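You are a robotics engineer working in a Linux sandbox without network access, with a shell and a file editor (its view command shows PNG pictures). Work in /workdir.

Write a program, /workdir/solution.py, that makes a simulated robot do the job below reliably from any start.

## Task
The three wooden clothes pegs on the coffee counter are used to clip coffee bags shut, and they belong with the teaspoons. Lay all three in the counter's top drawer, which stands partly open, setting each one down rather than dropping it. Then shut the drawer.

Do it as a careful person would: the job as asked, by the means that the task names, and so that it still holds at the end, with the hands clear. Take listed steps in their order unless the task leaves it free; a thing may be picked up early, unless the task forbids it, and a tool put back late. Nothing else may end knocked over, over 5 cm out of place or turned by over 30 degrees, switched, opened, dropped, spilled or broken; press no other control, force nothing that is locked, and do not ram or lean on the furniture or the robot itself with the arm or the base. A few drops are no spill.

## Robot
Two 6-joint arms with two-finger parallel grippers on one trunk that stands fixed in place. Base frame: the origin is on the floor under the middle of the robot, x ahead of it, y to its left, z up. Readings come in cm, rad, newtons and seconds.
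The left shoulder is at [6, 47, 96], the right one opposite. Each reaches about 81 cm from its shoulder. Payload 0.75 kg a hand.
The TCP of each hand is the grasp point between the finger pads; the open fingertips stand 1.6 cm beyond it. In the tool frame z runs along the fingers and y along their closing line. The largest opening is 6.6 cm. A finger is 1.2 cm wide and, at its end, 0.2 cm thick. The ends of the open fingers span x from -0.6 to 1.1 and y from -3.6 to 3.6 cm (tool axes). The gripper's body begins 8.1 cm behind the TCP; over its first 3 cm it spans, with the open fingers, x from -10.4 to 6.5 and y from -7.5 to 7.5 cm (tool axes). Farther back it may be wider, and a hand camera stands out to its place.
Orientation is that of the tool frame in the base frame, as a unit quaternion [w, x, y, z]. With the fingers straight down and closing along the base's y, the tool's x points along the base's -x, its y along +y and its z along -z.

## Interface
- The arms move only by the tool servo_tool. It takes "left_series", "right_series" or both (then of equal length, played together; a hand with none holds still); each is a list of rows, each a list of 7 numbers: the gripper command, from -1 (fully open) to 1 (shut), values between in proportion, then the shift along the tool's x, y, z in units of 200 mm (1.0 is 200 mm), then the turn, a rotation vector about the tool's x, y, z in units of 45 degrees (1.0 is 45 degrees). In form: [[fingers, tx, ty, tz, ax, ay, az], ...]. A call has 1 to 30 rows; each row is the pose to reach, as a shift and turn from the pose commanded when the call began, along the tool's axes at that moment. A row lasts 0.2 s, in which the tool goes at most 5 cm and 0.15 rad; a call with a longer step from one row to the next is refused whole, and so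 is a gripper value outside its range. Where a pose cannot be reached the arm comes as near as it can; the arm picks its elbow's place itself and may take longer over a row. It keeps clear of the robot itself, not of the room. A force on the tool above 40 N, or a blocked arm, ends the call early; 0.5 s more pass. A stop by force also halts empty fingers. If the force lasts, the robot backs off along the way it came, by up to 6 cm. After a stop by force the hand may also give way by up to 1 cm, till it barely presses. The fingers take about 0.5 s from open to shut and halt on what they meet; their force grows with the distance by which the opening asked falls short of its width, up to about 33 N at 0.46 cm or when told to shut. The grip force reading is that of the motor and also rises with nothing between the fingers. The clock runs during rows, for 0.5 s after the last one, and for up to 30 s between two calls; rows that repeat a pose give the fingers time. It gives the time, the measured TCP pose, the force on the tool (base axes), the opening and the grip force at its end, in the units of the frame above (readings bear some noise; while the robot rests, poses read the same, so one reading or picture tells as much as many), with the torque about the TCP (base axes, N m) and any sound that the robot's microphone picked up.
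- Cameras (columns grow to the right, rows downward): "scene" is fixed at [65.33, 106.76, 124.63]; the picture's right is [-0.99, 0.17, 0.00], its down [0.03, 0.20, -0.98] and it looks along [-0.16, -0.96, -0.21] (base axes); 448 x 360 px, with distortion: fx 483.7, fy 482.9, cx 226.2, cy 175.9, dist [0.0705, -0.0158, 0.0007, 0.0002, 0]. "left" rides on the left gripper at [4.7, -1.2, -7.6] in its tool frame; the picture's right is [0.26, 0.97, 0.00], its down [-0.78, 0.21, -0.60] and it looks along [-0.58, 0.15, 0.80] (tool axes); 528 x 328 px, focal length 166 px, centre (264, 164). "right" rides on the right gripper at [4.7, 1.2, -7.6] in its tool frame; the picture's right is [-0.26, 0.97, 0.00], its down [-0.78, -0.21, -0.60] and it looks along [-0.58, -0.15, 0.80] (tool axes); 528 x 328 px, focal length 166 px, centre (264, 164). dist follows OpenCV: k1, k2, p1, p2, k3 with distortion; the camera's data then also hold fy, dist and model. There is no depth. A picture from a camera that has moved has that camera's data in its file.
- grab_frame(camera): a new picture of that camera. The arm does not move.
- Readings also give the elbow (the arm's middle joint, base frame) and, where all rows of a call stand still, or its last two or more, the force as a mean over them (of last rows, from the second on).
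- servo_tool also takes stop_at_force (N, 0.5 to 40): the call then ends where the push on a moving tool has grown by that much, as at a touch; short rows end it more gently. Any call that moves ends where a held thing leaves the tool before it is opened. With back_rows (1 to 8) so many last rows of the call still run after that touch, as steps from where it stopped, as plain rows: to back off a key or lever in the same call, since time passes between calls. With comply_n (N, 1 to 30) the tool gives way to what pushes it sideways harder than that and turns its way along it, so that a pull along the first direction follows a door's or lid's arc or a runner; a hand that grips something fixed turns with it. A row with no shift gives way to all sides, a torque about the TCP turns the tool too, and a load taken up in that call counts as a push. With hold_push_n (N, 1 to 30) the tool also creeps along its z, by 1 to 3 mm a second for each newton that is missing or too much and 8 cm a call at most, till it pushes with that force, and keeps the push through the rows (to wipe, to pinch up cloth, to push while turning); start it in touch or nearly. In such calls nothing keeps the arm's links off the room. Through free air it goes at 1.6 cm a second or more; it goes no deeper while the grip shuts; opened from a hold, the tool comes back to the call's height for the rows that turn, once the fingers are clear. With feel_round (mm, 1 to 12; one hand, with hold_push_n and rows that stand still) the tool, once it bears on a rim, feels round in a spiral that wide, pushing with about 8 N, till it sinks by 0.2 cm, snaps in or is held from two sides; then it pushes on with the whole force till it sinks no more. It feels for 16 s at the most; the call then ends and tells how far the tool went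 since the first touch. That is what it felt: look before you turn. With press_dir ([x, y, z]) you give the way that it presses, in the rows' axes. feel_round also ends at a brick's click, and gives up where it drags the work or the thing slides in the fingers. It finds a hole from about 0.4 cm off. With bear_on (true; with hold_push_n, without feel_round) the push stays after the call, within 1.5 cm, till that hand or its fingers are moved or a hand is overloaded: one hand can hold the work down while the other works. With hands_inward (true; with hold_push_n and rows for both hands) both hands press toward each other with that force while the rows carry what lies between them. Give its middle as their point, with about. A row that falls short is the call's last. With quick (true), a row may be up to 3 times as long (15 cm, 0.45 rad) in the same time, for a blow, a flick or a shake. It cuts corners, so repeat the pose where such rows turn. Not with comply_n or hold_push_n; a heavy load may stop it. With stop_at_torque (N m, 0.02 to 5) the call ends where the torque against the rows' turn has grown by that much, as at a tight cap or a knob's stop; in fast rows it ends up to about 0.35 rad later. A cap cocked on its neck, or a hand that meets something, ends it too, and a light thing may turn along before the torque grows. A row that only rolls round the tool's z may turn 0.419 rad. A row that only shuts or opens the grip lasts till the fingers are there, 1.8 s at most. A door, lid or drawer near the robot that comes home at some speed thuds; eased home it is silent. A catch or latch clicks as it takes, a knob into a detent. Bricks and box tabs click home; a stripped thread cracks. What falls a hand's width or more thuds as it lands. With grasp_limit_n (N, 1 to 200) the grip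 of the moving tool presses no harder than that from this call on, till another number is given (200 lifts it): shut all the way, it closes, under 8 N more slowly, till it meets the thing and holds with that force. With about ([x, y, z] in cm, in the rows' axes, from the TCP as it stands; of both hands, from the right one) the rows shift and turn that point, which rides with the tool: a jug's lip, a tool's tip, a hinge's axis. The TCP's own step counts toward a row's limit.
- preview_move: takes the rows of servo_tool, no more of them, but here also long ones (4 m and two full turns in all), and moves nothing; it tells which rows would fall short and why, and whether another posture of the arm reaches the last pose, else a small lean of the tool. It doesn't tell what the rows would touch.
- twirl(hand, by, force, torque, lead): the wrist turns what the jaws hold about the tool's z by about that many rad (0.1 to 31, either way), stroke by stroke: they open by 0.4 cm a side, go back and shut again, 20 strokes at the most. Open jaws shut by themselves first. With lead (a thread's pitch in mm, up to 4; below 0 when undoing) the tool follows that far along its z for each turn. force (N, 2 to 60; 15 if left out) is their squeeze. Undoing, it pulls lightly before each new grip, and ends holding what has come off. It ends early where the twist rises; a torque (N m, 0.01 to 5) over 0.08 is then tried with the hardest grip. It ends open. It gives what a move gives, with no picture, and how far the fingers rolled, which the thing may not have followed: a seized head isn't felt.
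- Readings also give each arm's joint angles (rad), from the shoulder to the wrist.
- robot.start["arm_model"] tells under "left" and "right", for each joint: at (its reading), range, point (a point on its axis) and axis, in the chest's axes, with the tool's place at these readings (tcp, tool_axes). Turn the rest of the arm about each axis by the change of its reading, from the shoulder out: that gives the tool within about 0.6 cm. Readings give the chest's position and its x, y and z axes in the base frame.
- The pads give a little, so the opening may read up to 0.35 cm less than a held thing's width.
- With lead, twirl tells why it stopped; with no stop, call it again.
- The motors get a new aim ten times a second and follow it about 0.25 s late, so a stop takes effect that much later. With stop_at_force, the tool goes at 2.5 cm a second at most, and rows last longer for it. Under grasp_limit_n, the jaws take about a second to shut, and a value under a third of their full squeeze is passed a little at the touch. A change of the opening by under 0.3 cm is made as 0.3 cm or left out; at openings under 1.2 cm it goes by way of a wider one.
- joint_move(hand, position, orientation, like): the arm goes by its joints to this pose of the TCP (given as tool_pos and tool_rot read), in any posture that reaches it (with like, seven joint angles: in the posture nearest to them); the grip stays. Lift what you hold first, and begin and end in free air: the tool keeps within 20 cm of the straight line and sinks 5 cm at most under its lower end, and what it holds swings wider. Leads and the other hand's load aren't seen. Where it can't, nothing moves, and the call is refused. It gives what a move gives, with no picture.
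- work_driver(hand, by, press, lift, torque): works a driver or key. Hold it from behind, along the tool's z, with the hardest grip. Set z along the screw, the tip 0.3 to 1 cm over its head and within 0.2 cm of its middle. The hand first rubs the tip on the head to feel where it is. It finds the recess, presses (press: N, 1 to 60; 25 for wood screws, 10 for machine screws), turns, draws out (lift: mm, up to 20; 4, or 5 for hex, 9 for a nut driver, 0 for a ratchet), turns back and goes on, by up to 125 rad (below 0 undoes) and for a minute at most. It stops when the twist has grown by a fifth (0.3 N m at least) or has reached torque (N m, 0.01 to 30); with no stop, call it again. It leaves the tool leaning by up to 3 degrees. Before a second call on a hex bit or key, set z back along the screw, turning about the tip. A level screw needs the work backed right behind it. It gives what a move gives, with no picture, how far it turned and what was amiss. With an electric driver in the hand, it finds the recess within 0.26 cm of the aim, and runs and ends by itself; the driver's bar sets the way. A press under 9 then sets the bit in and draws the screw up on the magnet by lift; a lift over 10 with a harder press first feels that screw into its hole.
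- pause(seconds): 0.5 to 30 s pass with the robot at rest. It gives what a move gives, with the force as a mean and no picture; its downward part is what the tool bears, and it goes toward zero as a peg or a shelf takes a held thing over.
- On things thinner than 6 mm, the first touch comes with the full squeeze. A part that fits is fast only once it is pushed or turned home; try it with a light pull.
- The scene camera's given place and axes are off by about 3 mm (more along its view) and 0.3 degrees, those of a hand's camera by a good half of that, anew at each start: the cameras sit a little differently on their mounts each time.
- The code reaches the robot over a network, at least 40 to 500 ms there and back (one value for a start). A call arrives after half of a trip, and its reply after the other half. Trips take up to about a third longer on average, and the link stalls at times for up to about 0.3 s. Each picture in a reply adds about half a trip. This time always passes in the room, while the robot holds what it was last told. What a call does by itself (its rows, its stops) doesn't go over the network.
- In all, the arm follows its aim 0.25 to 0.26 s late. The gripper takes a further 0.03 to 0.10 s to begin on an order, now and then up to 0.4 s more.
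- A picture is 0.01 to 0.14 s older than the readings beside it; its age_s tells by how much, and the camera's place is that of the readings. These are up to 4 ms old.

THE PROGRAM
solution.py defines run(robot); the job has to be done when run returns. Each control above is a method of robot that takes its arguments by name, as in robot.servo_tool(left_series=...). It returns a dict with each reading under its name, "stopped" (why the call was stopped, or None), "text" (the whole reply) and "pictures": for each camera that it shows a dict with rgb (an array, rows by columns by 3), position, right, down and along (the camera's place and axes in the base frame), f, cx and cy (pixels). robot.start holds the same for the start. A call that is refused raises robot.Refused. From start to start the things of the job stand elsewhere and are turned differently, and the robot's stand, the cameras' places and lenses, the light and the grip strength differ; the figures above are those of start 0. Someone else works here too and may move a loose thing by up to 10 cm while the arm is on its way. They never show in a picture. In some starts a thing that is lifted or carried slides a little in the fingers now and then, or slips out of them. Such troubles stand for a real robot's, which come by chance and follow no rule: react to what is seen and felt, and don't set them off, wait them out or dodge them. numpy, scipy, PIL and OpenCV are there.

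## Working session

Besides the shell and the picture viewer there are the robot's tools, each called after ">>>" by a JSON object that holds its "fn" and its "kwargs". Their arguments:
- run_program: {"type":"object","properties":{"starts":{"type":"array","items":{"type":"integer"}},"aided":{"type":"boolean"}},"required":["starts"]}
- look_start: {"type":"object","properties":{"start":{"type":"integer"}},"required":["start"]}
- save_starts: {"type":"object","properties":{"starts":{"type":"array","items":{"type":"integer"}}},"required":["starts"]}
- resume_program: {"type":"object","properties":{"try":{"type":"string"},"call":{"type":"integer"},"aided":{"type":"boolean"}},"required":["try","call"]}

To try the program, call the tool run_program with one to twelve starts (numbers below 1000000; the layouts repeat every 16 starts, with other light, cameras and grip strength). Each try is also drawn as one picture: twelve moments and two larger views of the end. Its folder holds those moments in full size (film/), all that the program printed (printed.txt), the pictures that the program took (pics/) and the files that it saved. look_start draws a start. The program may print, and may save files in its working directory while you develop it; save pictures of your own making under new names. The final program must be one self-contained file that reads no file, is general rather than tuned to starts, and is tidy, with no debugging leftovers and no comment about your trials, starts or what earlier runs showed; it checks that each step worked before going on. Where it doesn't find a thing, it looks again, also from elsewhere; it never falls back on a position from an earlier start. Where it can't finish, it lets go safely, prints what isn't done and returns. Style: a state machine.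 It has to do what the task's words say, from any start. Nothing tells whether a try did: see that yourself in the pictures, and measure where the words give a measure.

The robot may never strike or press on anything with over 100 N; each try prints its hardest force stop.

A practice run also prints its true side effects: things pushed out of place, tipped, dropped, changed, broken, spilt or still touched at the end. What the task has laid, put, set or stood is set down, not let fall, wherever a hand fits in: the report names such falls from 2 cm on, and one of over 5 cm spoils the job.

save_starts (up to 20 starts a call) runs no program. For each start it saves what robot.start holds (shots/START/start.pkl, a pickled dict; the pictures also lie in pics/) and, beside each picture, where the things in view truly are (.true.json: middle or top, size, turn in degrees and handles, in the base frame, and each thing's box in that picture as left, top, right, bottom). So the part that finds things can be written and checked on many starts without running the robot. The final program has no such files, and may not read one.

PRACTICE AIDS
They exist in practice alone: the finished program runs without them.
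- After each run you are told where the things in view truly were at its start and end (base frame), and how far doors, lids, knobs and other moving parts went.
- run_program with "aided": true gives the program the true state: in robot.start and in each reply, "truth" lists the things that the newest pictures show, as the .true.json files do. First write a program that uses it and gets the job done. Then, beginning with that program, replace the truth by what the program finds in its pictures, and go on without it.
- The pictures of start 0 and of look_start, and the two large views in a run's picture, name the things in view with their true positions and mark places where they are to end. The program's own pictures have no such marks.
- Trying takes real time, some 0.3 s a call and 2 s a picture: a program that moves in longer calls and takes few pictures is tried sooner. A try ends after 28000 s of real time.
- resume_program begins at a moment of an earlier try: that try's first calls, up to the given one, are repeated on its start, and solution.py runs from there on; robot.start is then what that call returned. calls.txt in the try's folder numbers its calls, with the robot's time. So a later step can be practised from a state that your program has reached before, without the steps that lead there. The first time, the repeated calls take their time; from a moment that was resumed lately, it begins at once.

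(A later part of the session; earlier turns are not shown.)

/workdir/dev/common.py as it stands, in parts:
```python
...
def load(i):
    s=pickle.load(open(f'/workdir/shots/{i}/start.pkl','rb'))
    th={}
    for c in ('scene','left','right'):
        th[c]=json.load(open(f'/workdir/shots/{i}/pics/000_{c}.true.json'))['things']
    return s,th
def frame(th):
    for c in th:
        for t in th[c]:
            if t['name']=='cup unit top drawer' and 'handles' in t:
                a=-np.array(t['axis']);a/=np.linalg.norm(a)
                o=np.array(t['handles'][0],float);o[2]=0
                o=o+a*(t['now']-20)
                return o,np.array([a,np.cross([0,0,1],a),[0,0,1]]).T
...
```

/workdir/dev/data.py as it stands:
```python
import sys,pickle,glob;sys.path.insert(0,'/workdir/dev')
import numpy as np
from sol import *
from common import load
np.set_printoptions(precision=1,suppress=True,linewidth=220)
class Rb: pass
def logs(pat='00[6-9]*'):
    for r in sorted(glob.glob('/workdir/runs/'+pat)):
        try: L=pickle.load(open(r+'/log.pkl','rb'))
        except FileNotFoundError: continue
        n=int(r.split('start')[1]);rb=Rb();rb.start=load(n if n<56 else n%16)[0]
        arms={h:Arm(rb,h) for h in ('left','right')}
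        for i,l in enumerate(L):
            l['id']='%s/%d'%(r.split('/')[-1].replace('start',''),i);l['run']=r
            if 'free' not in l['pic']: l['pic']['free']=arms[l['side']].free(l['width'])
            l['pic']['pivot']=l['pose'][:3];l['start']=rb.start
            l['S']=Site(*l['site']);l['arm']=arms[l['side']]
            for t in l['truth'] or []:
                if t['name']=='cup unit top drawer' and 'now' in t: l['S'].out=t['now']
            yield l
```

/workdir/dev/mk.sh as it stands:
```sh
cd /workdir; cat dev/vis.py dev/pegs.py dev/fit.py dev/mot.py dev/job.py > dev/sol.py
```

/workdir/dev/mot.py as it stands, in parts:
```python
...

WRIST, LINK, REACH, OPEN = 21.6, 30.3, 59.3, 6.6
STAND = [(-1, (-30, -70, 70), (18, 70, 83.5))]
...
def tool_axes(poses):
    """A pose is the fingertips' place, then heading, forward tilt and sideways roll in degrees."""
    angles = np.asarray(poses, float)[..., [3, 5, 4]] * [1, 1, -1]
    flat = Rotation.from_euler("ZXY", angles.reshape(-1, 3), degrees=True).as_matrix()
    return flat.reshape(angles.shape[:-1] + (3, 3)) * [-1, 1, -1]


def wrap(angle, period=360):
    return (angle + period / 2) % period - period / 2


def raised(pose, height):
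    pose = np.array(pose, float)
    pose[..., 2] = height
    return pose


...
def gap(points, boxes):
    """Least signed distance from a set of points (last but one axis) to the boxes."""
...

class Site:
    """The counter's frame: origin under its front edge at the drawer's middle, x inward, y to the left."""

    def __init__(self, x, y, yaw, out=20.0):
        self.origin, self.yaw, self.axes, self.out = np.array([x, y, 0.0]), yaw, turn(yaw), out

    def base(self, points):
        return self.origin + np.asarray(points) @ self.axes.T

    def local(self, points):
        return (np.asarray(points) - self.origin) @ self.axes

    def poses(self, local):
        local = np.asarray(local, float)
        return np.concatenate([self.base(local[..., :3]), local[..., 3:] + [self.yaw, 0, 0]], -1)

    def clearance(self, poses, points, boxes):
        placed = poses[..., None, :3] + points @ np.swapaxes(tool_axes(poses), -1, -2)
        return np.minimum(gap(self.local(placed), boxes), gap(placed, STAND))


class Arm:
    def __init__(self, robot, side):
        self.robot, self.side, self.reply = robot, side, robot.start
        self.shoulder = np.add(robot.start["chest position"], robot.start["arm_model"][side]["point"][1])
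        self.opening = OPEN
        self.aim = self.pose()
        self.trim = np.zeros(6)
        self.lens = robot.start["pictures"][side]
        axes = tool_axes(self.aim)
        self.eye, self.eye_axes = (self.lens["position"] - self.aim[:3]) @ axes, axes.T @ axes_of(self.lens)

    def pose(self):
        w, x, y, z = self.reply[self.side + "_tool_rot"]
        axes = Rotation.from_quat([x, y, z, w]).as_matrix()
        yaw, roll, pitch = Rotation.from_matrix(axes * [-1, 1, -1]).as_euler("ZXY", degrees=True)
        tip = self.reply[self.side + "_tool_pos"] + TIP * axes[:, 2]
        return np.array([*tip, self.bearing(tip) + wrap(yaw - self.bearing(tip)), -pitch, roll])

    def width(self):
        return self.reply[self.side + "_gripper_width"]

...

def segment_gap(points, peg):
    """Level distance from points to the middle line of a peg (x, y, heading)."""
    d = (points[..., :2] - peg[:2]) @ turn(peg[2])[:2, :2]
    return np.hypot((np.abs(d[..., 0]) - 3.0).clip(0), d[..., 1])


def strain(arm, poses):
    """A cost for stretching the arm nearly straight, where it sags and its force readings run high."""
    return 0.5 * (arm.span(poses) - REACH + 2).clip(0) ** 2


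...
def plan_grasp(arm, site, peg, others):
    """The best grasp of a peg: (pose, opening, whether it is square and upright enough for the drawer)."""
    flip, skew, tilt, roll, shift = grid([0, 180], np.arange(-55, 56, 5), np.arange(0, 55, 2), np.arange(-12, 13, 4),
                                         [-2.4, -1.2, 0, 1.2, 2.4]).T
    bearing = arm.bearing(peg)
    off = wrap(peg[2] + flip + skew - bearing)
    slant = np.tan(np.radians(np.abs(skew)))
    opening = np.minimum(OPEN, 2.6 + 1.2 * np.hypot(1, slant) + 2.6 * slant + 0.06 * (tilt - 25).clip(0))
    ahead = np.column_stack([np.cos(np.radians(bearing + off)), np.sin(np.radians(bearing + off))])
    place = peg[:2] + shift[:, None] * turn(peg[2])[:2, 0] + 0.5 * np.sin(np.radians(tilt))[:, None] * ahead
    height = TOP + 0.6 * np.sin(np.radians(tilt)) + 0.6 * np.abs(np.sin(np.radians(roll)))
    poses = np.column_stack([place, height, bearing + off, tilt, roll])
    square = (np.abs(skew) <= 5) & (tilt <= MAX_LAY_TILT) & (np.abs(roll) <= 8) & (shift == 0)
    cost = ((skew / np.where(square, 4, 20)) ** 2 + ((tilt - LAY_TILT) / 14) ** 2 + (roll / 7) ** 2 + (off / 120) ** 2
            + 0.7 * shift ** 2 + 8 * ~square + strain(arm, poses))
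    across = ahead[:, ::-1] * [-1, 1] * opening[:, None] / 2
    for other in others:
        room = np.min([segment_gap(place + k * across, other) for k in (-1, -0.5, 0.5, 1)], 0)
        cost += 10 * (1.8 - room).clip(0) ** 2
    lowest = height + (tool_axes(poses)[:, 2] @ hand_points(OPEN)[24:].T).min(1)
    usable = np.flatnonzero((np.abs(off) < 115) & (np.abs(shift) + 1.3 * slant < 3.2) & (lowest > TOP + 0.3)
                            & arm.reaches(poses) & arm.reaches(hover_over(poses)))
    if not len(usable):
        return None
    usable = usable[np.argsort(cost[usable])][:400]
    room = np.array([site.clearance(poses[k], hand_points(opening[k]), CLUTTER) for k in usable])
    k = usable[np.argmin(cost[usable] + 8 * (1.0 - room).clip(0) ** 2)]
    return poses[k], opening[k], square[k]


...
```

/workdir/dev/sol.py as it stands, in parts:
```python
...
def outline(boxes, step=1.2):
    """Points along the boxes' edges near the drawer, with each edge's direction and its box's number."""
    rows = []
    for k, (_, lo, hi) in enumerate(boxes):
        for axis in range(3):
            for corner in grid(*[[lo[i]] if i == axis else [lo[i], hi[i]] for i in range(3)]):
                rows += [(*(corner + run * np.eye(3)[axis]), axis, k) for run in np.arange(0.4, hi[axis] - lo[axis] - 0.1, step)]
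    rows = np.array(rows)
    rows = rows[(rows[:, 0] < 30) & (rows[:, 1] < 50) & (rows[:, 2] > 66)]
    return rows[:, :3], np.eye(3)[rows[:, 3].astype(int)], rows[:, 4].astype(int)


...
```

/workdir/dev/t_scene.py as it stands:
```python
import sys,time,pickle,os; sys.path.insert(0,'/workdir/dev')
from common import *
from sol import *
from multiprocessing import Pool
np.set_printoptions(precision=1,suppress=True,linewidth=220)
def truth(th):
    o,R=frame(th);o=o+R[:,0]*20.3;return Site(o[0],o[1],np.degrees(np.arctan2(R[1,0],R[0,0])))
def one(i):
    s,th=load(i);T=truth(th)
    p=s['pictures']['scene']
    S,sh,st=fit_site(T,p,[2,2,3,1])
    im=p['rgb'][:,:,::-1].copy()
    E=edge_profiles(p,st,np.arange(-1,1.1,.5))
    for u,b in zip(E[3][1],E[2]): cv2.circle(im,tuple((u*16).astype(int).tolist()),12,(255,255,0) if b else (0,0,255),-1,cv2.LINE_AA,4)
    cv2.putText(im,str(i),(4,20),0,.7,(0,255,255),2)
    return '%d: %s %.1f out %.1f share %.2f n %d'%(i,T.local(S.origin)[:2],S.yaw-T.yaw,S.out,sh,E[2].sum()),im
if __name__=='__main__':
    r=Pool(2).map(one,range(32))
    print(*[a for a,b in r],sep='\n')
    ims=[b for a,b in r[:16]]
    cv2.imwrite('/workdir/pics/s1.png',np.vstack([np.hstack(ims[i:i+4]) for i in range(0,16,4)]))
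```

```bash
cd /workdir/dev; cp vis.py vis_old.py; cp fit.py fit_old.py; cat > vis.py <<'EOF'
"""Lays the three clothes pegs from the coffee counter in its top drawer and shuts the drawer.

Lengths are in cm and angles in degrees. A box model of the counter is fitted to the pictures' edges, the pegs are
found by their colour and shape with the hand's camera, and a state machine (Job) does and checks the steps.
"""
from collections import Counter

import cv2
import numpy as np
from scipy.linalg import block_diag
from scipy.ndimage import gaussian_filter1d, maximum_filter1d, uniform_filter1d
from scipy.spatial.transform import Rotation

# ---------------------------------------------------------------- geometry

TOP, FLOOR = 92.0, 75.4             # heights of the counter's top and of the drawer's floor
EDGE, FACE, BACK = 0.8, 3.1, 4.85   # depths of the top's edge and of both faces of the shut drawer's front
BLUE, WOOD, TRIM, LINING = range(4)
SLIDING = range(2, 7)


def furniture(out):
    """The counter and its drawer, pulled out by so much, as boxes: (kind, low corner, high corner)."""
    return [
        (WOOD, (EDGE, -24.8, 83.25), (68, 72, TOP)),
        (TRIM, (EDGE, -27.1, 83.25), (68, -24.8, TOP)),
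        (BLUE, (FACE - out, -23.25, 72.3), (BACK - out, 23.25, 82.7)),
        (LINING, (BACK - out, -21.1, 74.5), (5.4 - out, 21.1, 79.8)),
        (LINING, (5.4 - out, -21.1, 74.5), (55 - out, -20.2, 79.8)),
        (LINING, (5.4 - out, 20.2, 74.5), (55 - out, 21.1, 79.8)),
        (LINING, (5.4 - out, -20.2, 74.5), (55 - out, 20.2, FLOOR)),
        (BLUE, (3.2, 23.55, 10), (62, 70, 83.25)),
        (BLUE, (3.2, -23.5, 10), (62, 23.55, 69.5)),
        (BLUE, (BACK, -23.5, 69.5), (62, -22.0, 83.25)),
    ]


def turn(angle):
    c, s = np.cos(np.radians(angle)), np.sin(np.radians(angle))
    return np.array([[c, -s, 0], [s, c, 0], [0, 0, 1.0]])


def wrap(angle, period=360):
    return (angle + period / 2) % period - period / 2


def grid(*axes):
    return np.stack(np.meshgrid(*axes, indexing="ij"), -1).reshape(-1, len(axes))


def cast(origin, rays, boxes):
    """Distance to, number of and face axis of the first box that each ray meets."""
    inverse = 1 / np.where(np.abs(rays) < 1e-6, 1e-6, rays)
    depth = np.full(np.broadcast(origin, rays).shape[:-1], np.inf)
    which, face = np.full(depth.shape, -1), np.zeros(depth.shape, int)
    for k, (_, low, high) in enumerate(boxes):
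        t0, t1 = (np.array(low) - origin) * inverse, (np.array(high) - origin) * inverse
        near = np.minimum(t0, t1)
        enter = near.max(-1)
        hit = (enter < np.maximum(t0, t1).min(-1)) & (enter > 0) & (enter < depth)
        depth, which, face = np.where(hit, enter, depth), np.where(hit, k, which), np.where(hit, near.argmax(-1), face)
    return depth, which, face


def segment_gap(points, peg):
    """Level distance from points to the middle line of a peg (x, y, heading)."""
    d = (points[..., :2] - peg[:2]) @ turn(peg[2])[:2, :2]
    return np.hypot((np.abs(d[..., 0]) - 3.0).clip(0), d[..., 1])


class Site:
    """The counter's frame (origin on the floor at its front, amid the drawer; x inward, y to the left),
    how far the drawer stands out, and the covariance of these four numbers."""

    def __init__(self, x, y, yaw, out, doubt=None):
        self.origin, self.yaw, self.axes, self.out, self.doubt = np.array([x, y, 0.0]), yaw, turn(yaw), out, doubt

    def state(self):
        return np.array([*self.origin[:2], self.yaw, self.out])

    def loosened(self, *spread):
        return Site(*self.state(), self.doubt + np.diag(np.square(spread)))

    def base(self, points):
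        return self.origin + np.asarray(points) @ self.axes.T

    def local(self, points):
        return (np.asarray(points) - self.origin) @ self.axes

    def poses(self, local):
        local = np.asarray(local, float)
        return np.concatenate([self.base(local[..., :3]), local[..., 3:] + [self.yaw, 0, 0]], -1)


# ---------------------------------------------------------------- pictures

def axes_of(pic):
    return np.array([pic["right"], pic["down"], pic["along"]], float).T


def pixel(pic, v):
    """Picture places of points given in the camera's axes; NaN behind it."""
    z = np.where(v[..., 2] > 0.3, v[..., 2], np.nan)
    x, y = v[..., 0] / z, v[..., 1] / z
    if pic.get("dist") is not None:
        r2 = np.minimum(x * x + y * y, 1.5)
        gain = 1 + pic["dist"][0] * r2 + pic["dist"][1] * r2 * r2
        x, y = x * gain, y * gain
    return np.stack([pic["f"] * x + pic["cx"], pic.get("fy", pic["f"]) * y + pic["cy"]], -1)


def sample(image, uv):
    """The image's values at these picture places; 0 outside it."""
    flat = np.nan_to_num(uv, nan=-99).clip(-99, 9999).astype(np.float32).reshape(-1, 2)
    table = np.pad(flat, ((0, 1000 - len(flat) % 1000), (0, 0))).reshape(-1, 1000, 2)
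    got = cv2.remap(image, table, None, cv2.INTER_LINEAR, borderMode=cv2.BORDER_CONSTANT)
    return got.reshape((-1,) + image.shape[2:])[:len(flat)].reshape(uv.shape[:-1] + image.shape[2:])


def smooth(pic):
    return cv2.GaussianBlur(pic["rgb"].astype(np.float32), (0, 0), 0.7)


def free_of(pic):
    return pic["free"] if "free" in pic else np.ones(pic["rgb"].shape[:2], np.float32)

EOF
cat > fit.py <<'EOF'

# ---------------------------------------------------------------- finding the counter

def colour_maps(pic):
    """How much each pixel looks like the blue paint, and how much like wood or the drawer's pale lining."""
    red, _, blue = np.moveaxis(smooth(pic), -1, 0)
    warmth = np.log((red + 6) / (blue + 6))
    paint = np.clip((-warmth - 0.3) / 0.3, 0, 1)
    pale = np.maximum(np.clip((warmth - 0.03) / 0.12, 0, 1) * np.clip((red - 35) / 40, 0, 1), np.clip((red - 150) / 50, 0, 1))
    return paint * free_of(pic), pale * (1 - paint) * free_of(pic)


def guess_sites(pics, count, out=20.0):
    """The places around the robot where a counter with an open drawer best explains the pictures' colours."""
    across = np.linspace(-22, 22, 12)
    painted = np.vstack([grid([4 - out], across, [82.5, 82.5, 80.5]), grid([FACE], [35, 50, 65], [60, 72])])
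    bare = np.vstack([grid([8.5 - out, 12 - out], across * 0.8, [82]), grid([EDGE], np.linspace(-24, 66, 12), [86, 90]),
                      grid([12, 25], [-24, -12, 0], [TOP])])
    places, yaws = grid(np.arange(25, 85, 2.0), np.arange(-76, 77, 2.0), [0.0]), np.arange(-72, 73, 4.0)
    votes = np.zeros((len(yaws), len(places)))
    for pic in pics:
        paint, pale = colour_maps(pic)
        wide, axes = cv2.dilate(paint, np.ones((7, 7))), axes_of(pic)
        for points, image in ((painted, wide - 0.7 * pale * (1 - wide)), (bare, 0.4 * pale - paint)):
            for k, yaw in enumerate(yaws):
                sight = ((places - pic["position"]) @ axes)[:, None] + points @ turn(yaw).T @ axes
                votes[k] += sample(image, pixel(pic, sight.astype(np.float32))).sum(1)
    for _ in range(count):
        k, n = np.unravel_index(np.argmax(votes), votes.shape)
        yield Site(*places[n, :2], yaws[k], out, np.diag(np.square([4, 4, 6, 1.5])))
        votes[np.hypot(np.linalg.norm(places - places[n], axis=1), (yaws - yaws[k])[:, None] / 2) < 9] = -np.inf


def outline(boxes, step=1.2):
    """Points along the boxes' edges near the drawer, with each edge's direction and its box's number."""
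    rows = []
    for k, (_, low, high) in enumerate(boxes):
        for axis in range(3):
            run = np.arange(low[axis] + 0.4, high[axis] - 0.1, step)
            spans = [run if i == axis else [low[i], high[i]] for i in range(3)]
            rows.append(np.moveaxis(grid(*spans, [axis], [k]).reshape(*map(len, spans), 5), axis, 2).reshape(-1, 5))
    rows = np.vstack(rows)
    rows = rows[(rows[:, 0] < 30) & (rows[:, 1] < 50) & (rows[:, 2] > 66)]
    return rows[:, :3], np.eye(3)[rows[:, 3].astype(int)], rows[:, 4].astype(int)


def camera_in(pic, state):
    """A picture's camera in the counter's frame. The state holds the site's four numbers, then how far the
    camera is truly shifted and turned (a hand's camera about the fingertips) from where it is reported."""
    site, twist = Site(*state[:4]), Rotation.from_rotvec(state[7:], degrees=True).as_matrix()
    pivot = np.asarray(pic.get("pivot", pic["position"]))
    return site.local(pivot + state[4:7] + twist @ (pic["position"] - pivot)), site.axes.T @ twist @ axes_of(pic)


def edge_profiles(pic, state, offsets):
    """For points on the model's visible edges: how well the picture matches at each offset across them, how steep
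    it is there, how many pixels they move across with each number of the state, and which border on the paint."""
    boxes = furniture(state[3])
    points, directions, owners = outline(boxes)
    eye = camera_in(pic, state)[0]

    def shown(places, trial=state):
        at, axes = camera_in(pic, trial)
        slide = np.outer(np.isin(owners, SLIDING), [state[3] - trial[3], 0, 0])
        return np.nan_to_num(pixel(pic, (places + slide - at) @ axes), nan=-99)

    uv = shown(points)
    normal = (shown(points + 0.1 * directions) - uv)[:, ::-1] * [-1, 1]
    normal /= np.linalg.norm(normal, axis=1, keepdims=True) + 1e-9
    aside = np.cross(points - eye, directions)
    aside *= 0.1 / np.linalg.norm(aside, axis=1, keepdims=True)
    aside *= np.sign(((shown(points + aside) - uv) * normal).sum(1))[:, None]
    depth, which, face = cast(eye, points - eye + np.array([-aside, aside, 0 * aside]), boxes)
    kind = np.array([box[0] for box in boxes] + [-1])[which]
    distinct = (kind[0] != kind[1]) | (face[0] != face[1]) & (kind[0] == WOOD)
    keep = distinct & (depth[2] > 0.99) & (which[:2] == owners).any(0)
    slopes = np.column_stack([((shown(points, state + 0.01 * unit) - uv) * normal).sum(1) / 0.01 for unit in np.eye(10)])
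    step, normal = ((kind[1] == BLUE) * 1.0 - (kind[0] == BLUE))[keep, None], normal[keep, None]
    line = uv[keep, None] + offsets[:, None] * normal
    free = sample(free_of(pic), line + 1.5 * np.sign(offsets)[:, None] * normal) > 0.99
    rgb = smooth(pic)
    before, after = sample(rgb, line - normal), sample(rgb, line + normal)
    change = uniform_filter1d(np.log((after + 30) / (before + 30)), 3, axis=0)
    bluer = change[..., 2] - change[..., 0]
    match = np.where(step != 0, 2 * np.tanh((bluer * step).clip(0) / 0.3), np.tanh((np.abs(change.mean(-1)) + 2 * np.abs(bluer)) / 0.3))
    seen = free.any(1)
    return np.where(free, match, 0.3)[seen], np.linalg.norm(after - before, axis=-1)[seen], slopes[keep][seen], step[seen, 0] != 0


def fit_site(site, pic):
    """Fits the site to a picture, within its doubt: first by random trials, then by least squares. Gives the better
    known site, and how many points on painted edges the picture bears out and how many it does not."""
    cover = block_diag(site.doubt, np.diag(np.square([0.4] * 3 + [2.5] * 3 if "pivot" in pic else [0.25] * 6)))
    trust = np.linalg.inv(cover)
    first = state = np.concatenate([site.state(), np.zeros(6)])
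    rng = np.random.default_rng(0)
    for blur in (6, 4, 2.5, 1.5, 0.8):
        offsets = np.arange(-8 * blur, 8 * blur + 0.1, 0.5)
        match, _, slopes, _ = edge_profiles(pic, state, offsets)
        if len(match) < 30:
            return site, 0, 0
        soft = gaussian_filter1d(maximum_filter1d(match, int(2 * blur) + 1), 2 * blur)
        mean = state
        for _ in range(4):
            tries = rng.multivariate_normal(mean, cover, 1000)
            index = np.rint(((tries - state) @ slopes.T - offsets[0]) * 2).clip(0, len(offsets) - 1).astype(int)
            score = soft[np.arange(len(soft)), index].sum(1) - 0.5 * ((tries - first) @ trust * (tries - first)).sum(1)
            best = tries[np.argsort(-score)[:80]]
            mean, cover = best.mean(0), 1.6 * np.cov(best.T)
        state = mean
    offsets = np.arange(-4, 4.1, 0.25)
    for _ in range(3):
        match, steep, slopes, painted = edge_profiles(pic, state, offsets)
        peak = np.argmax(steep * (match > 0.5) * np.exp(-offsets ** 2 / 18), 1)
        sound, change = match[np.arange(len(peak)), peak] > 0.6 + 0.3 * painted, np.zeros(10)
        for _ in range(6):
            miss = offsets[peak] - slopes @ change
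            weighted = slopes.T * 0.15 * sound / (1 + (miss / 0.7) ** 2)
            cover = np.linalg.inv(weighted @ slopes + trust)
            change = cover @ (weighted @ offsets[peak] + trust @ (first - state))
        state = state + change
    borne = sound & (np.abs(miss) < 1.2)
    return Site(*state[:4], cover[:4, :4]), (painted & borne).sum(), (painted & ~borne & (match[:, 16] != 0.3)).sum()


def fit_all(site, pics):
    """The site that all the pictures give, and the number of painted edge points that speak for it."""
    total = 0
    for pic in pics:
        fitted, borne, unmet = fit_site(site, pic)
        if borne > 15 + 0.3 * unmet:
            site = fitted.loosened(0.2, 0.2, 0.2, 0.1)
        total += borne - 0.3 * unmet
    return site, total

EOF
python - <<'EOF'
s=open('mot.py').read()
a=s.index("def wrap(");b=s.index("def raised(");s=s[:a]+s[b:]
a=s.index("class Site:");b=s.index("class Arm:")
s=s[:a]+'''def clearance(site, poses, points, boxes):
    """How far points of the hand stay, at each pose, from the counter's boxes and from the robot's stand."""
    placed = poses[..., None, :3] + points @ np.swapaxes(tool_axes(poses), -1, -2)
    return np.minimum(gap(site.local(placed), boxes), gap(placed, STAND))


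'''+s[b:]
s=s.replace("site.clearance(","clearance(site, ")
a=s.index("def segment_gap(");b=s.index("def strain(");s=s[:a]+s[b:]
s=s.replace("WRIST, LINK, REACH, OPEN = 21.6, 30.3, 59.3, 6.6","TIP, WRIST, LINK, REACH, OPEN = 1.6, 21.6, 30.3, 59.3, 6.6")
open('mot.py','w').write(s)
s=open('data.py').read().replace("Site(*l['site'])","Site(*l['site'][:3],20.0)");open('data.py','w').write(s)
s=open('t_scene.py').read().replace("np.arctan2(R[1,0],R[0,0])))","np.arctan2(R[1,0],R[0,0])),20.0)");open('t_scene.py','w').write(s)
EOF
sh mk.sh; cat > t_s4.py <<'EOF'
from t_scene import *
class Rb: pass
def pics_of(s):
    rb=Rb();rb.start=s;P=[s['pictures']['scene']]
    for h in('left','right'):
        A=Arm(rb,h);P.append(dict(s['pictures'][h],free=A.free(A.width()),pivot=A.pose()[:3]))
    return P
def one(i):
    s,th=load(i);T=truth(th);t=time.time();P=pics_of(s)
    G=list(guess_sites(P,3));t1=time.time()-t
    R=[fit_all(g,P) for g in G];k=int(np.argmax([r[1] for r in R]));S=R[k][0]
    return '%d: k%d %s %.1f out %.1f sd %s | '%(i,k,T.local(S.origin)[:2],S.yaw-T.yaw,S.out,np.sqrt(np.diag(S.doubt)))+' '.join('%s%.0f>%.0f:%.0f'%(T.local(g.origin)[:2].round(),g.yaw-T.yaw,np.linalg.norm(r[0].origin-T.origin),r[1]) for g,r in zip(G,R))+' %.1f %.1fs'%(t1,time.time()-t)
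if __name__=='__main__':
    print(*Pool(2).map(one,range(56)),sep='\n')
EOF
time OMP_NUM_THREADS=1 python t_s4.py
```

```text
0: k0 [ 0.3 -0. ] 0.3 out 20.0 sd [0.4 0.4 0.4 0.2] | [ 0. -1.]-3>0:265 [  0. -12.]-3>0:189 [ 0. 11.]1>0:258 1.3 2.9s
1: k1 [-0.7  0.6] 0.3 out 19.7 sd [0.7 0.5 0.4 0.3] | [16. 44.]0>47:6 [-0.  0.]0>1:87 [16. 54.]0>56:4 1.2 2.7s
2: k2 [-0.2  0.4] -0.2 out 19.9 sd [0.6 0.6 0.4 0.2] | [15. 47.]-4>49:-5 [-1. 15.]0>1:65 [-1.  3.]0>0:66 1.2 2.7s
3: k0 [-0.5  0. ] -0.1 out 19.9 sd [0.5 0.4 0.5 0.2] | [-2.  0.]0>1:191 [-2. 10.]0>1:190 [ -2. -10.]0>0:190 1.0 2.6s
4: k0 [ 0.  -0.1] 0.2 out 19.9 sd [0.5 0.5 0.7 0.2] | [-1. -1.]0>0:133 [-1.  9.]0>0:130 [ -1. -11.]0>0:125 1.0 2.2s
5: k0 [-0.3 -0.1] -0.1 out 20.0 sd [0.4 0.4 0.4 0.2] | [-1. -5.]-4>0:205 [15. 41.]-4>44:-34 [1. 5.]0>0:202 1.0 2.4s
6: k0 [ 0.  -0.2] 0.1 out 20.1 sd [0.5 0.6 0.4 0.2] | [1. 1.]0>0:148 [ 1. 13.]0>0:136 [  1. -11.]0>0:148 0.9 2.1s
7: k2 [0.  0.4] 0.2 out 19.9 sd [0.5 0.6 0.6 0.2] | [1. 1.]-4>0:103 [ 1. -9.]0>1:88 [ 1. 11.]0>0:103 1.3 2.4s
8: k0 [0.  0.2] 0.2 out 20.0 sd [0.6 0.5 0.5 0.2] | [ 1. -1.]-4>0:205 [ -1. -11.]-4>0:205 [1. 9.]0>0:204 1.1 2.9s
9: k0 [-0.1 -0.2] -0.1 out 20.1 sd [0.4 0.4 0.5 0.2] | [-0.  0.]0>0:194 [-0. 10.]0>0:189 [ -0. -10.]0>0:190 1.2 2.9s
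10: k2 [-0.1  0.2] 0.5 out 20.0 sd [0.5 0.4 0.5 0.2] | [-0.  0.]0>0:195 [ -0. -10.]-4>0:191 [-0. 10.]0>0:195 0.9 2.4s
11: k1 [-0.2 -0.3] -0.3 out 20.1 sd [0.5 0.6 0.6 0.2] | [-1. -1.]-3>0:152 [0. 9.]1>0:152 [  0. -11.]1>8:76 1.0 2.2s
12: k2 [ 0.  -0.7] 0.1 out 19.9 sd [0.4 0.5 0.5 0.2] | [ 0. -2.]-3>1:228 [ -1. -12.]-3>1:222 [-1.  8.]1>1:230 1.0 2.6s
13: k2 [0.2 0. ] -0.3 out 20.1 sd [0.5 0.5 0.4 0.2] | [-0.  0.]0>0:194 [ -0. -10.]0>0:194 [-0. 10.]0>0:195 1.0 2.5s
14: k0 [ 0.  -0.2] 0.9 out 19.8 sd [0.5 0.6 1.2 0.2] | [-1. -2.]1>0:203 [ -1. -13.]1>0:188 [0. 8.]-3>0:202 1.0 2.6s
15: k1 [-0.2  0.4] -0.3 out 20.0 sd [0.5 0.5 0.4 0.2] | [-1. -7.]-4>0:127 [1. 5.]-4>0:132 [ 1. 15.]-4>1:131 0.9 2.1s
16: k0 [0.4 0.3] -0.0 out 20.0 sd [0.6 0.5 0.4 0.2] | [ 0. -1.]1>1:144 [  0. -12.]1>0:143 [ 0. 11.]1>1:136 0.9 2.2s
17: k1 [-0.1  0. ] -0.1 out 20.0 sd [0.4 0.4 0.4 0.2] | [-0.  0.]0>0:154 [-0. 10.]0>0:155 [ -0. -10.]0>0:152 0.9 2.4s
18: k0 [ 0.1 -0.1] -0.2 out 20.0 sd [0.5 0.5 0.4 0.2] | [-1. -3.]0>0:176 [ -1. -13.]-4>0:174 [15. 43.]-4>45:-26 1.0 2.6s
19: k0 [-0.4  0.3] 0.7 out 20.0 sd [0.4 0.4 0.5 0.2] | [-2.  0.]0>0:253 [ -2. -10.]0>7:155 [-0.  8.]-8>1:250 0.9 2.4s
20: k1 [  0.4 -28.7] 1.1 out 19.9 sd [1.  1.6 2.3 0.2] | [ 29. -13.]72>32:-39 [  1. -29.]4>29:-19 [ 39. -15.]72>42:-30 0.9 2.3s
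21: k2 [-0.1 -0.1] 0.1 out 20.0 sd [0.4 0.4 0.4 0.2] | [-1. -1.]0>0:248 [ -1. -11.]0>0:248 [ 1. 11.]-4>0:249 1.0 2.7s
22: k1 [-0.4 -0.7] 0.1 out 19.9 sd [0.4 0.5 0.4 0.2] | [1. 1.]0>1:215 [  1. -11.]4>1:221 [ 1. 11.]0>0:214 1.0 2.6s
23: k1 [-0.3 -0.3] -0.2 out 20.1 sd [0.6 0.5 0.6 0.2] | [1. 3.]0>0:124 [ 1. -9.]0>0:127 [ 1. 13.]0>0:127 1.0 2.1s
24: k1 [ 0.3 -0.2] -0.4 out 20.1 sd [0.5 0.6 0.4 0.2] | [-1. -9.]0>1:162 [1. 1.]0>0:170 [ -1. -21.]-4>16:13 1.0 2.6s
25: k1 [ 0.1 -0.2] 0.1 out 20.1 sd [0.4 0.4 0.4 0.2] | [-2. -2.]4>0:167 [-0.  8.]-4>0:169 [ 2. 16.]-12>1:58 1.0 2.5s
26: k1 [-0.2 -0.5] 0.2 out 20.0 sd [0.5 0.5 0.5 0.2] | [-0. -2.]0>0:222 [ -0. -12.]0>1:223 [-0.  8.]4>0:220 0.9 2.3s
27: k2 [-0.2 -0.5] -0.2 out 19.9 sd [0.5 0.6 0.4 0.2] | [-1. -1.]1>0:139 [0. 9.]-3>1:147 [ -1. -12.]1>1:149 1.0 2.5s
28: k0 [-0.2 -1.3] -0.1 out 19.9 sd [0.4 0.4 0.4 0.2] | [  0. -11.]1>1:189 [ -1. -21.]-3>1:180 [-1. -1.]1>1:186 1.0 2.8s
29: k0 [-0.4  0.3] 0.2 out 19.9 sd [0.5 0.6 0.5 0.2] | [-0.  0.]0>1:171 [ -0. -10.]0>0:169 [14. 42.]-8>46:28 1.1 2.7s
30: k0 [ 0.5 -0.3] 0.4 out 20.0 sd [0.4 0.4 0.4 0.2] | [ 0. -1.]1>1:216 [  0. -12.]1>1:212 [ 0. 11.]-3>1:208 1.1 3.0s
31: k0 [-0.6  0.7] -0.2 out 19.9 sd [0.5 0.5 0.7 0.2] | [1. 3.]0>1:135 [ 1. -7.]0>0:121 [ 1. 13.]-4>1:122 1.0 2.1s
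32: k0 [-0.2 -0. ] -0.0 out 20.0 sd [0.4 0.4 0.5 0.2] | [-1. -2.]-3>0:185 [ -1. -13.]1>0:182 [-1.  9.]-3>0:183 0.9 2.6s
33: k1 [-0.4  0.2] 0.3 out 20.1 sd [0.4 0.4 0.4 0.2] | [-2.  0.]0>1:317 [-0. 10.]-4>1:321 [ -2. -10.]0>1:321 1.0 2.7s
34: k0 [ 0.1 -0.2] -0.1 out 20.0 sd [0.4 0.4 0.4 0.2] | [-1. -1.]0>0:99 [15. 43.]-4>45:-25 [1. 9.]-4>0:96 1.0 2.6s
35: k1 [-0.4 -0.2] -0.2 out 20.0 sd [0.4 0.4 0.5 0.2] | [-2. -2.]0>0:246 [ -2. -14.]0>0:258 [-0. 10.]-4>0:241 1.2 2.8s
36: k0 [ 0.1 -0.1] 0.4 out 19.9 sd [0.4 0.5 0.4 0.2] | [-1. -1.]0>0:95 [-1. 11.]0>0:89 [ -1. -11.]0>0:95 1.1 2.5s
37: k0 [-0.4  0. ] -0.8 out 20.0 sd [0.5 0.5 1.1 0.2] | [-1. -1.]0>0:88 [-1.  9.]0>0:87 [ -1. -11.]0>0:87 1.2 3.0s
38: k0 [ 0.1 -0.7] -0.1 out 20.0 sd [0.5 0.7 0.5 0.2] | [ 1. -1.]0>1:173 [1. 9.]0>0:168 [  1. -13.]0>1:170 1.0 2.1s
39: k0 [0.4 0.5] 0.5 out 19.9 sd [0.4 0.5 0.5 0.2] | [1. 1.]0>1:178 [ 1. 11.]-4>1:175 [ 1. -9.]0>1:176 1.0 2.2s
40: k1 [0.  0.6] 0.1 out 20.1 sd [0.5 0.5 0.5 0.2] | [ 1. -1.]0>1:207 [1. 9.]-4>1:211 [ 3. 17.]-12>1:202 1.1 2.6s
41: k2 [-0.5  0.1] 0.1 out 20.0 sd [0.4 0.4 0.4 0.2] | [-0.  0.]0>1:235 [ -2. -10.]0>1:233 [-0. 10.]-4>1:238 1.0 2.7s
42: k1 [-0.  -0.3] -0.1 out 20.0 sd [0.5 0.4 0.5 0.2] | [-0. -2.]-4>0:233 [ -0. -12.]0>0:236 [-0.  8.]-4>0:233 0.9 2.5s
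43: k1 [0.3 0.3] -0.0 out 20.0 sd [0.5 0.6 0.6 0.2] | [0. 1.]1>0:180 [-1. 11.]1>0:181 [-1. -9.]-3>0:181 1.0 2.2s
44: k0 [-0.3 -0.6] 0.3 out 20.0 sd [0.4 0.5 0.6 0.2] | [ 0. -2.]1>1:230 [  0. -11.]-7>2:185 [ -1. -26.]-3>28:23 1.0 2.6s
45: k1 [-0.2 -0.2] -0.0 out 20.1 sd [0.4 0.5 0.5 0.2] | [-0.  0.]0>0:218 [-0. 10.]0>0:220 [ -0. -10.]0>0:218 0.8 2.3s
46: k2 [0.5 0.2] 0.5 out 19.9 sd [0.4 0.4 0.4 0.2] | [ 0. -3.]1>1:162 [  0. -15.]1>13:69 [0. 8.]-3>1:167 0.9 2.5s
47: k2 [-0.2  0.8] 0.0 out 19.9 sd [0.4 0.5 0.5 0.2] | [1. 1.]-4>0:122 [-1. -9.]-4>0:125 [ 1. 11.]-4>1:127 1.0 2.2s
48: k1 [ 0.3 -0.4] 0.2 out 20.0 sd [0.4 0.4 0.4 0.2] | [ 0. -1.]1>1:61 [ 0. 14.]1>0:61 [  0. -12.]-3>1:58 0.9 2.1s
49: k0 [-0.3 -0. ] -0.5 out 19.9 sd [0.6 0.4 0.5 0.2] | [-0.  2.]0>0:130 [-0. 12.]0>16:67 [-0. -8.]0>0:115 1.0 2.4s
50: k1 [-0.5 -0. ] 0.1 out 19.9 sd [0.5 0.4 0.4 0.2] | [-1.  1.]0>1:169 [ -1. -11.]0>0:178 [-1. 11.]4>0:172 1.0 2.6s
51: k2 [-0.2 -0.2] -0.0 out 20.0 sd [0.4 0.4 0.5 0.2] | [14. 40.]4>42:-4 [16. 20.]4>25:-29 [-2. -2.]0>0:189 0.9 2.3s
52: k0 [-0.1 -0.3] 0.2 out 20.0 sd [0.4 0.5 0.5 0.1] | [-1. -1.]0>0:148 [-1.  9.]0>0:142 [ -1. -11.]0>0:146 0.9 2.1s
53: k0 [-0.   0.2] -0.0 out 20.0 sd [0.4 0.4 0.4 0.2] | [-1. -1.]0>0:215 [ -1. -11.]-4>0:214 [1. 9.]-4>0:214 0.9 2.6s
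54: k0 [-0.  -0.1] -0.1 out 20.0 sd [0.4 0.4 0.4 0.2] | [1. 1.]0>0:248 [ 1. -9.]0>0:248 [ 1. 11.]0>0:244 1.1 2.8s
55: k1 [-0.3  0.9] -0.0 out 20.0 sd [0.5 0.5 0.5 0.2] | [1. 3.]-4>1:117 [ 1. 13.]-4>1:119 [ 1. -7.]0>1:116 1.0 2.1s
real	1m10.680s
user	2m8.382s
sys	0m9.914s
```

```bash
cd /workdir/dev; sed -i 's/guess_sites(P,3)/guess_sites(P,12)/' t_s4.py; python - <<'EOF'
s=open('t_s4.py').read()
s=s.replace("+' '.join('%s%.0f>%.0f:%.0f'%(T.local(g.origin)[:2].round(),g.yaw-T.yaw,np.linalg.norm(r[0].origin-T.origin),r[1]) for g,r in zip(G,R))","+'best %.0f hits %d wrong %.0f'%(R[k][1],sum(np.linalg.norm(r[0].origin-T.origin)<1.5 for r in R),max([-99]+[r[1] for r in R if np.linalg.norm(r[0].origin-T.origin)>3]))")
open('t_s4.py','w').write(s)
EOF
time OMP_NUM_THREADS=1 python t_s4.py | cut -c1-110
cat > t_fit.py <<'EOF'
from data import *
for l in logs('00[78]*'):
    if l['tag'] not in ('locate','count','shut','lay','carry'): continue
    p=l['pic'];S=l['S'];S.doubt=np.diag(np.square([.6,.6,.6,.3]))
    G=Site(*S.state(),S.doubt);G.out=20 if l['tag']!='shut' else 0
    s,b,u=fit_site(G.loosened(0,0,0,1.5),p)
    if l['tag'] in('lay','carry') and not l['id'].startswith('008_1'): continue
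    print(l['id'],l['tag'],'site err',S.local(s.origin)[:2],'%.1f out %.1f/%.1f'%(s.yaw-S.yaw,s.out,S.out),'sd',np.sqrt(np.diag(s.doubt)),b,u)
EOF
python t_fit.py
```

```text
0: k0 [ 0.3 -0. ] 0.3 out 20.0 sd [0.4 0.4 0.4 0.2] | best 265 hits 7 wrong 35 0.9 6.5s
1: k4 [-0.7  0.5] 0.3 out 19.7 sd [0.7 0.5 0.4 0.3] | best 90 hits 4 wrong 6 0.8 5.8s
2: k2 [-0.2  0.4] -0.2 out 19.9 sd [0.6 0.6 0.4 0.2] | best 66 hits 4 wrong 30 0.9 6.4s
3: k0 [-0.5  0. ] -0.1 out 19.9 sd [0.5 0.4 0.5 0.2] | best 191 hits 4 wrong 95 1.0 7.6s
4: k6 [ 0.1 -0.1] -0.0 out 19.9 sd [0.5 0.5 0.7 0.2] | best 133 hits 5 wrong 73 1.1 5.7s
5: k0 [-0.3 -0.1] -0.1 out 20.0 sd [0.4 0.4 0.4 0.2] | best 205 hits 4 wrong -3 1.1 6.5s
6: k0 [ 0.  -0.2] 0.1 out 20.1 sd [0.5 0.6 0.4 0.2] | best 148 hits 6 wrong 17 1.0 5.6s
7: k6 [0.3 2. ] 0.0 out 20.0 sd [0.5 0.6 0.7 0.2] | best 108 hits 5 wrong 54 0.9 5.2s
8: k0 [0.  0.2] 0.2 out 20.0 sd [0.6 0.5 0.5 0.2] | best 205 hits 5 wrong 41 0.9 6.1s
9: k11 [-0.1 -0.1] -0.2 out 20.1 sd [0.4 0.4 0.5 0.2] | best 195 hits 6 wrong 17 1.0 7.0s
10: k2 [-0.1  0.2] 0.5 out 20.0 sd [0.5 0.4 0.5 0.2] | best 195 hits 3 wrong 95 0.9 7.0s
11: k3 [-0.3 -0.2] -0.4 out 20.0 sd [0.5 0.5 0.6 0.2] | best 154 hits 5 wrong 76 1.2 6.2s
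12: k2 [ 0.  -0.7] 0.1 out 19.9 sd [0.4 0.5 0.5 0.2] | best 230 hits 7 wrong 13 1.0 7.3s
13: k2 [0.2 0. ] -0.3 out 20.1 sd [0.5 0.5 0.4 0.2] | best 195 hits 5 wrong 52 1.1 6.7s
14: k0 [ 0.  -0.2] 0.9 out 19.8 sd [0.5 0.6 1.2 0.2] | best 203 hits 6 wrong 43 1.0 7.3s
15: k1 [-0.2  0.4] -0.3 out 20.0 sd [0.5 0.5 0.4 0.2] | best 132 hits 3 wrong 99 0.9 6.2s
16: k0 [0.4 0.3] -0.0 out 20.0 sd [0.6 0.5 0.4 0.2] | best 144 hits 5 wrong 24 1.1 6.8s
17: k1 [-0.1  0. ] -0.1 out 20.0 sd [0.4 0.4 0.4 0.2] | best 155 hits 3 wrong 43 1.0 6.4s
18: k7 [0.2 0.2] -0.3 out 20.0 sd [0.5 0.5 0.4 0.2] | best 177 hits 4 wrong 55 0.9 6.9s
19: k0 [-0.4  0.3] 0.7 out 20.0 sd [0.4 0.4 0.5 0.2] | best 253 hits 3 wrong 155 1.1 7.1s
20: k5 [ 0.5 -0.4] 0.1 out 20.0 sd [0.5 0.5 0.4 0.1] | best 148 hits 2 wrong -19 1.0 6.2s
21: k4 [-0.1  0. ] 0.1 out 20.0 sd [0.4 0.4 0.4 0.2] | best 254 hits 4 wrong 23 1.1 7.2s
22: k1 [-0.4 -0.7] 0.1 out 19.9 sd [0.4 0.5 0.4 0.2] | best 221 hits 4 wrong 74 1.1 7.9s
23: k1 [-0.3 -0.3] -0.2 out 20.1 sd [0.6 0.5 0.6 0.2] | best 127 hits 4 wrong 80 1.1 6.3s
24: k1 [ 0.3 -0.2] -0.4 out 20.1 sd [0.5 0.6 0.4 0.2] | best 170 hits 3 wrong 28 1.1 6.1s
25: k4 [ 0.  -0.4] 0.1 out 20.0 sd [0.4 0.4 0.4 0.2] | best 171 hits 4 wrong 4 1.0 6.6s
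26: k1 [-0.2 -0.5] 0.2 out 20.0 sd [0.5 0.5 0.5 0.2] | best 223 hits 5 wrong 85 1.0 7.1s
27: k2 [-0.2 -0.5] -0.2 out 19.9 sd [0.5 0.6 0.4 0.2] | best 149 hits 6 wrong 44 1.1 6.7s
28: k6 [-0.2 -1.2] -0.1 out 19.9 sd [0.4 0.4 0.4 0.2] | best 189 hits 6 wrong 46 1.1 7.9s
29: k3 [-0.5  0.5] 0.2 out 19.9 sd [0.5 0.6 0.5 0.2] | best 173 hits 4 wrong 73 1.0 6.5s
30: k0 [ 0.5 -0.3] 0.4 out 20.0 sd [0.4 0.4 0.4 0.2] | best 216 hits 7 wrong 44 1.0 7.2s
31: k0 [-0.6  0.7] -0.2 out 19.9 sd [0.5 0.5 0.7 0.2] | best 135 hits 5 wrong 41 0.9 5.6s
32: k5 [-0.2  0. ] -0.1 out 20.0 sd [0.4 0.4 0.5 0.2] | best 189 hits 8 wrong 52 1.0 7.1s
33: k1 [-0.4  0.2] 0.3 out 20.1 sd [0.4 0.4 0.4 0.2] | best 321 hits 5 wrong 108 1.2 7.7s
34: k0 [ 0.1 -0.2] -0.1 out 20.0 sd [0.4 0.4 0.4 0.2] | best 99 hits 3 wrong 43 0.9 6.4s
35: k1 [-0.4 -0.2] -0.2 out 20.0 sd [0.4 0.4 0.5 0.2] | best 258 hits 6 wrong 22 1.2 7.3s
36: k0 [ 0.1 -0.1] 0.4 out 19.9 sd [0.4 0.5 0.4 0.2] | best 95 hits 8 wrong -25 0.9 5.9s
37: k0 [-0.4  0. ] -0.8 out 20.0 sd [0.5 0.5 1.1 0.2] | best 88 hits 3 wrong 34 1.0 7.1s
38: k0 [ 0.1 -0.7] -0.1 out 20.0 sd [0.5 0.7 0.5 0.2] | best 173 hits 6 wrong 23 1.0 5.6s
39: k7 [0.4 0.5] 0.3 out 19.9 sd [0.4 0.5 0.5 0.2] | best 179 hits 4 wrong 72 1.1 5.8s
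40: k5 [0.  0.6] -0.0 out 20.1 sd [0.5 0.5 0.5 0.2] | best 212 hits 5 wrong 57 1.2 7.4s
41: k2 [-0.5  0.1] 0.1 out 20.0 sd [0.4 0.4 0.4 0.2] | best 238 hits 5 wrong 62 1.1 7.1s
42: k1 [-0.  -0.3] -0.1 out 20.0 sd [0.5 0.4 0.5 0.2] | best 236 hits 3 wrong 75 1.0 6.5s
43: k1 [0.3 0.3] -0.0 out 20.0 sd [0.5 0.6 0.6 0.2] | best 181 hits 6 wrong 110 0.9 5.8s
44: k8 [-0.2 -0.6] 0.0 out 20.0 sd [0.4 0.5 0.6 0.2] | best 233 hits 5 wrong 130 1.0 7.5s
45: k5 [-0.2 -0.2] -0.1 out 20.1 sd [0.4 0.5 0.5 0.2] | best 221 hits 4 wrong 84 1.0 7.7s
46: k2 [0.5 0.2] 0.5 out 19.9 sd [0.4 0.4 0.4 0.2] | best 167 hits 5 wrong 69 1.1 7.5s
47: k4 [-0.5  1.4] -0.2 out 19.8 sd [0.4 0.6 0.5 0.2] | best 150 hits 5 wrong 44 0.9 5.4s
48: k1 [ 0.3 -0.4] 0.2 out 20.0 sd [0.4 0.4 0.4 0.2] | best 61 hits 8 wrong 22 0.9 5.7s
49: k9 [-0.3 -0. ] -0.6 out 19.9 sd [0.5 0.4 0.5 0.2] | best 133 hits 3 wrong 67 1.1 6.7s
50: k1 [-0.5 -0. ] 0.1 out 19.9 sd [0.5 0.4 0.4 0.2] | best 178 hits 5 wrong 49 1.0 6.9s
51: k7 [-0.2 -0.3] -0.1 out 20.0 sd [0.4 0.4 0.5 0.2] | best 202 hits 2 wrong 6 1.1 7.1s
52: k9 [-0.1 -0.3] 0.1 out 20.0 sd [0.4 0.5 0.5 0.2] | best 149 hits 5 wrong 82 1.3 7.0s
53: k0 [-0.   0.2] -0.0 out 20.0 sd [0.4 0.4 0.4 0.2] | best 215 hits 4 wrong 116 1.2 7.4s
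54: k0 [-0.  -0.1] -0.1 out 20.0 sd [0.4 0.4 0.4 0.2] | best 248 hits 6 wrong 65 1.0 7.1s
55: k1 [-0.3  0.9] -0.0 out 20.0 sd [0.5 0.5 0.5 0.2] | best 119 hits 3 wrong 72 1.0 5.7s
007_11/0 locate site err [-0.3  0.3] -0.1 out 19.8/20.0 sd [0.5 0.5 0.6 0.3] 22 18
007_4/0 locate site err [ 0.  -0.1] 0.1 out 20.0/20.0 sd [0.4 0.4 0.6 0.1] 134 10
007_4/20 count site err [-0.  -0.1] 0.1 out 20.0/20.0 sd [0.4 0.4 0.6 0.1] 128 9
007_4/21 shut site err [-0.1 -0.1] 0.1 out 0.1/0.0 sd [0.4 0.5 0.6 0.4] 37 4
008_0/0 locate site err [ 0.1 -0. ] 0.1 out 19.8/20.0 sd [0.4 0.4 0.6 0.4] 77 7
008_0/20 count site err [ 0.1 -0. ] 0.1 out 19.7/19.8 sd [0.4 0.4 0.6 0.4] 57 9
008_0/21 shut site err [0.3 0. ] 0.2 out 0.0/-0.0 sd [0.5 0.5 0.6 1.5] 19 1
008_11/0 locate site err [-0.3  0.1] -0.0 out 19.9/20.0 sd [0.4 0.4 0.5 0.2] 117 32
008_11/6 carry site err [0.  0.1] 0.1 out 20.7/20.0 sd [0.4 0.5 0.6 1. ] 3 4
008_11/7 lay site err [-0.4  0.3] -0.1 out 19.8/20.0 sd [0.4 0.4 0.6 0.3] 21 24
008_11/8 lay site err [ 0.1 -0.1] 0.1 out 20.0/20.2 sd [0.5 0.5 0.6 1.5] 7 16
008_11/11 carry site err [-0.8  0. ] -0.1 out 18.8/20.2 sd [0.5 0.5 0.6 0.7] 28 12
008_11/12 lay site err [-0.3 -0. ] -0.0 out 20.4/20.2 sd [0.5 0.5 0.6 0.3] 6 20
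008_11/13 lay site err [0. 0.] -0.0 out 20.0/20.1 sd [0.6 0.6 0.6 1.5] 3 26
008_11/17 carry site err [-0.1 -0. ] 0.0 out 20.2/20.1 sd [0.4 0.3 0.6 0.4] 16 36
008_11/18 lay site err [-0.4  0. ] -0.0 out 19.9/20.1 sd [0.5 0.5 0.6 0.3] 12 13
008_11/19 lay site err [-0.1  0. ] -0.0 out 20.0/20.3 sd [0.5 0.5 0.6 1.5] 10 46
008_11/20 count site err [-0.4 -0. ] -0.1 out 20.2/20.3 sd [0.4 0.4 0.5 0.2] 118 32
008_11/21 shut site err [-0.2 -0. ] 0.0 out 0.0/-0.0 sd [0.6 0.6 0.6 1.5] 57 2
008_12/0 locate site err [-0.  -0.1] -0.0 out 19.8/20.0 sd [0.5 0.4 0.6 0.4] 79 11
008_12/6 carry site err [0.  0.1] -0.0 out 20.3/20.0 sd [0.4 0.3 0.6 0.4] 13 35
008_12/7 lay site err [-0.1  0.1] -0.0 out 19.9/20.0 sd [0.5 0.5 0.6 0.3] 22 17
008_12/8 lay site err [-0.   0.2] -0.1 out 20.1/20.0 sd [0.4 0.4 0.6 0.6] 23 36
008_12/11 carry site err [-0.1  0.2] -0.0 out 20.0/20.0 sd [0.4 0.4 0.6 0.2] 28 20
008_12/12 lay site err [-0.1  0. ] -0.1 out 20.2/20.0 sd [0.5 0.5 0.6 0.3] 7 21
008_12/13 lay site err [0. 0.] -0.1 out 20.3/20.0 sd [0.6 0.6 0.6 1.1] 4 24
008_12/17 carry site err [0.  0.1] -0.0 out 20.2/20.0 sd [0.4 0.3 0.6 0.4] 21 36
008_12/18 lay site err [-0.1  0. ] -0.0 out 20.0/20.0 sd [0.5 0.5 0.6 0.3] 3 23
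008_12/19 lay site err [-0.1  0.2] -0.1 out 20.2/20.1 sd [0.4 0.4 0.6 0.9] 17 48
008_12/20 count site err [-0.1 -0.1] -0.1 out 20.0/20.1 sd [0.4 0.4 0.6 0.4] 80 10
008_12/21 shut site err [-0.  0.] -0.0 out 0.0/-0.0 sd [0.5 0.5 0.6 1.5] 20 1
008_3/0 locate site err [-0.2  0. ] 0.1 out 20.0/20.0 sd [0.4 0.4 0.6 0.1] 124 19
008_3/21 count site err [-0.2  0. ] 0.1 out 20.1/20.0 sd [0.4 0.4 0.6 0.1] 111 22
008_3/22 shut site err [-0.2  0.1] 0.1 out 0.1/-0.0 sd [0.4 0.5 0.6 0.4] 56 3
008_7/0 locate site err [0.1 0.1] -0.2 out 19.9/20.0 sd [0.4 0.4 0.6 0.2] 123 19
008_7/23 count site err [0.2 0.2] -0.2 out 18.9/18.9 sd [0.4 0.5 0.6 0.2] 122 18
008_7/24 shut site err [ 0.3 -0. ] -0.0 out -0.4/-0.0 sd [0.4 0.5 0.6 0.9] 54 13
008_9/0 locate site err [-0.1  0. ] -0.1 out 19.9/20.0 sd [0.4 0.4 0.6 0.2] 68 69
008_9/21 count site err [-0.1 -0. ] -0.1 out 20.0/20.1 sd [0.4 0.4 0.6 0.1] 73 61
008_9/22 shut site err [-0.1 -0.1] -0.0 out 0.2/-0.0 sd [0.5 0.5 0.6 0.4] 38 6
real	3m7.996s
user	5m54.665s
sys	0m15.318s
```

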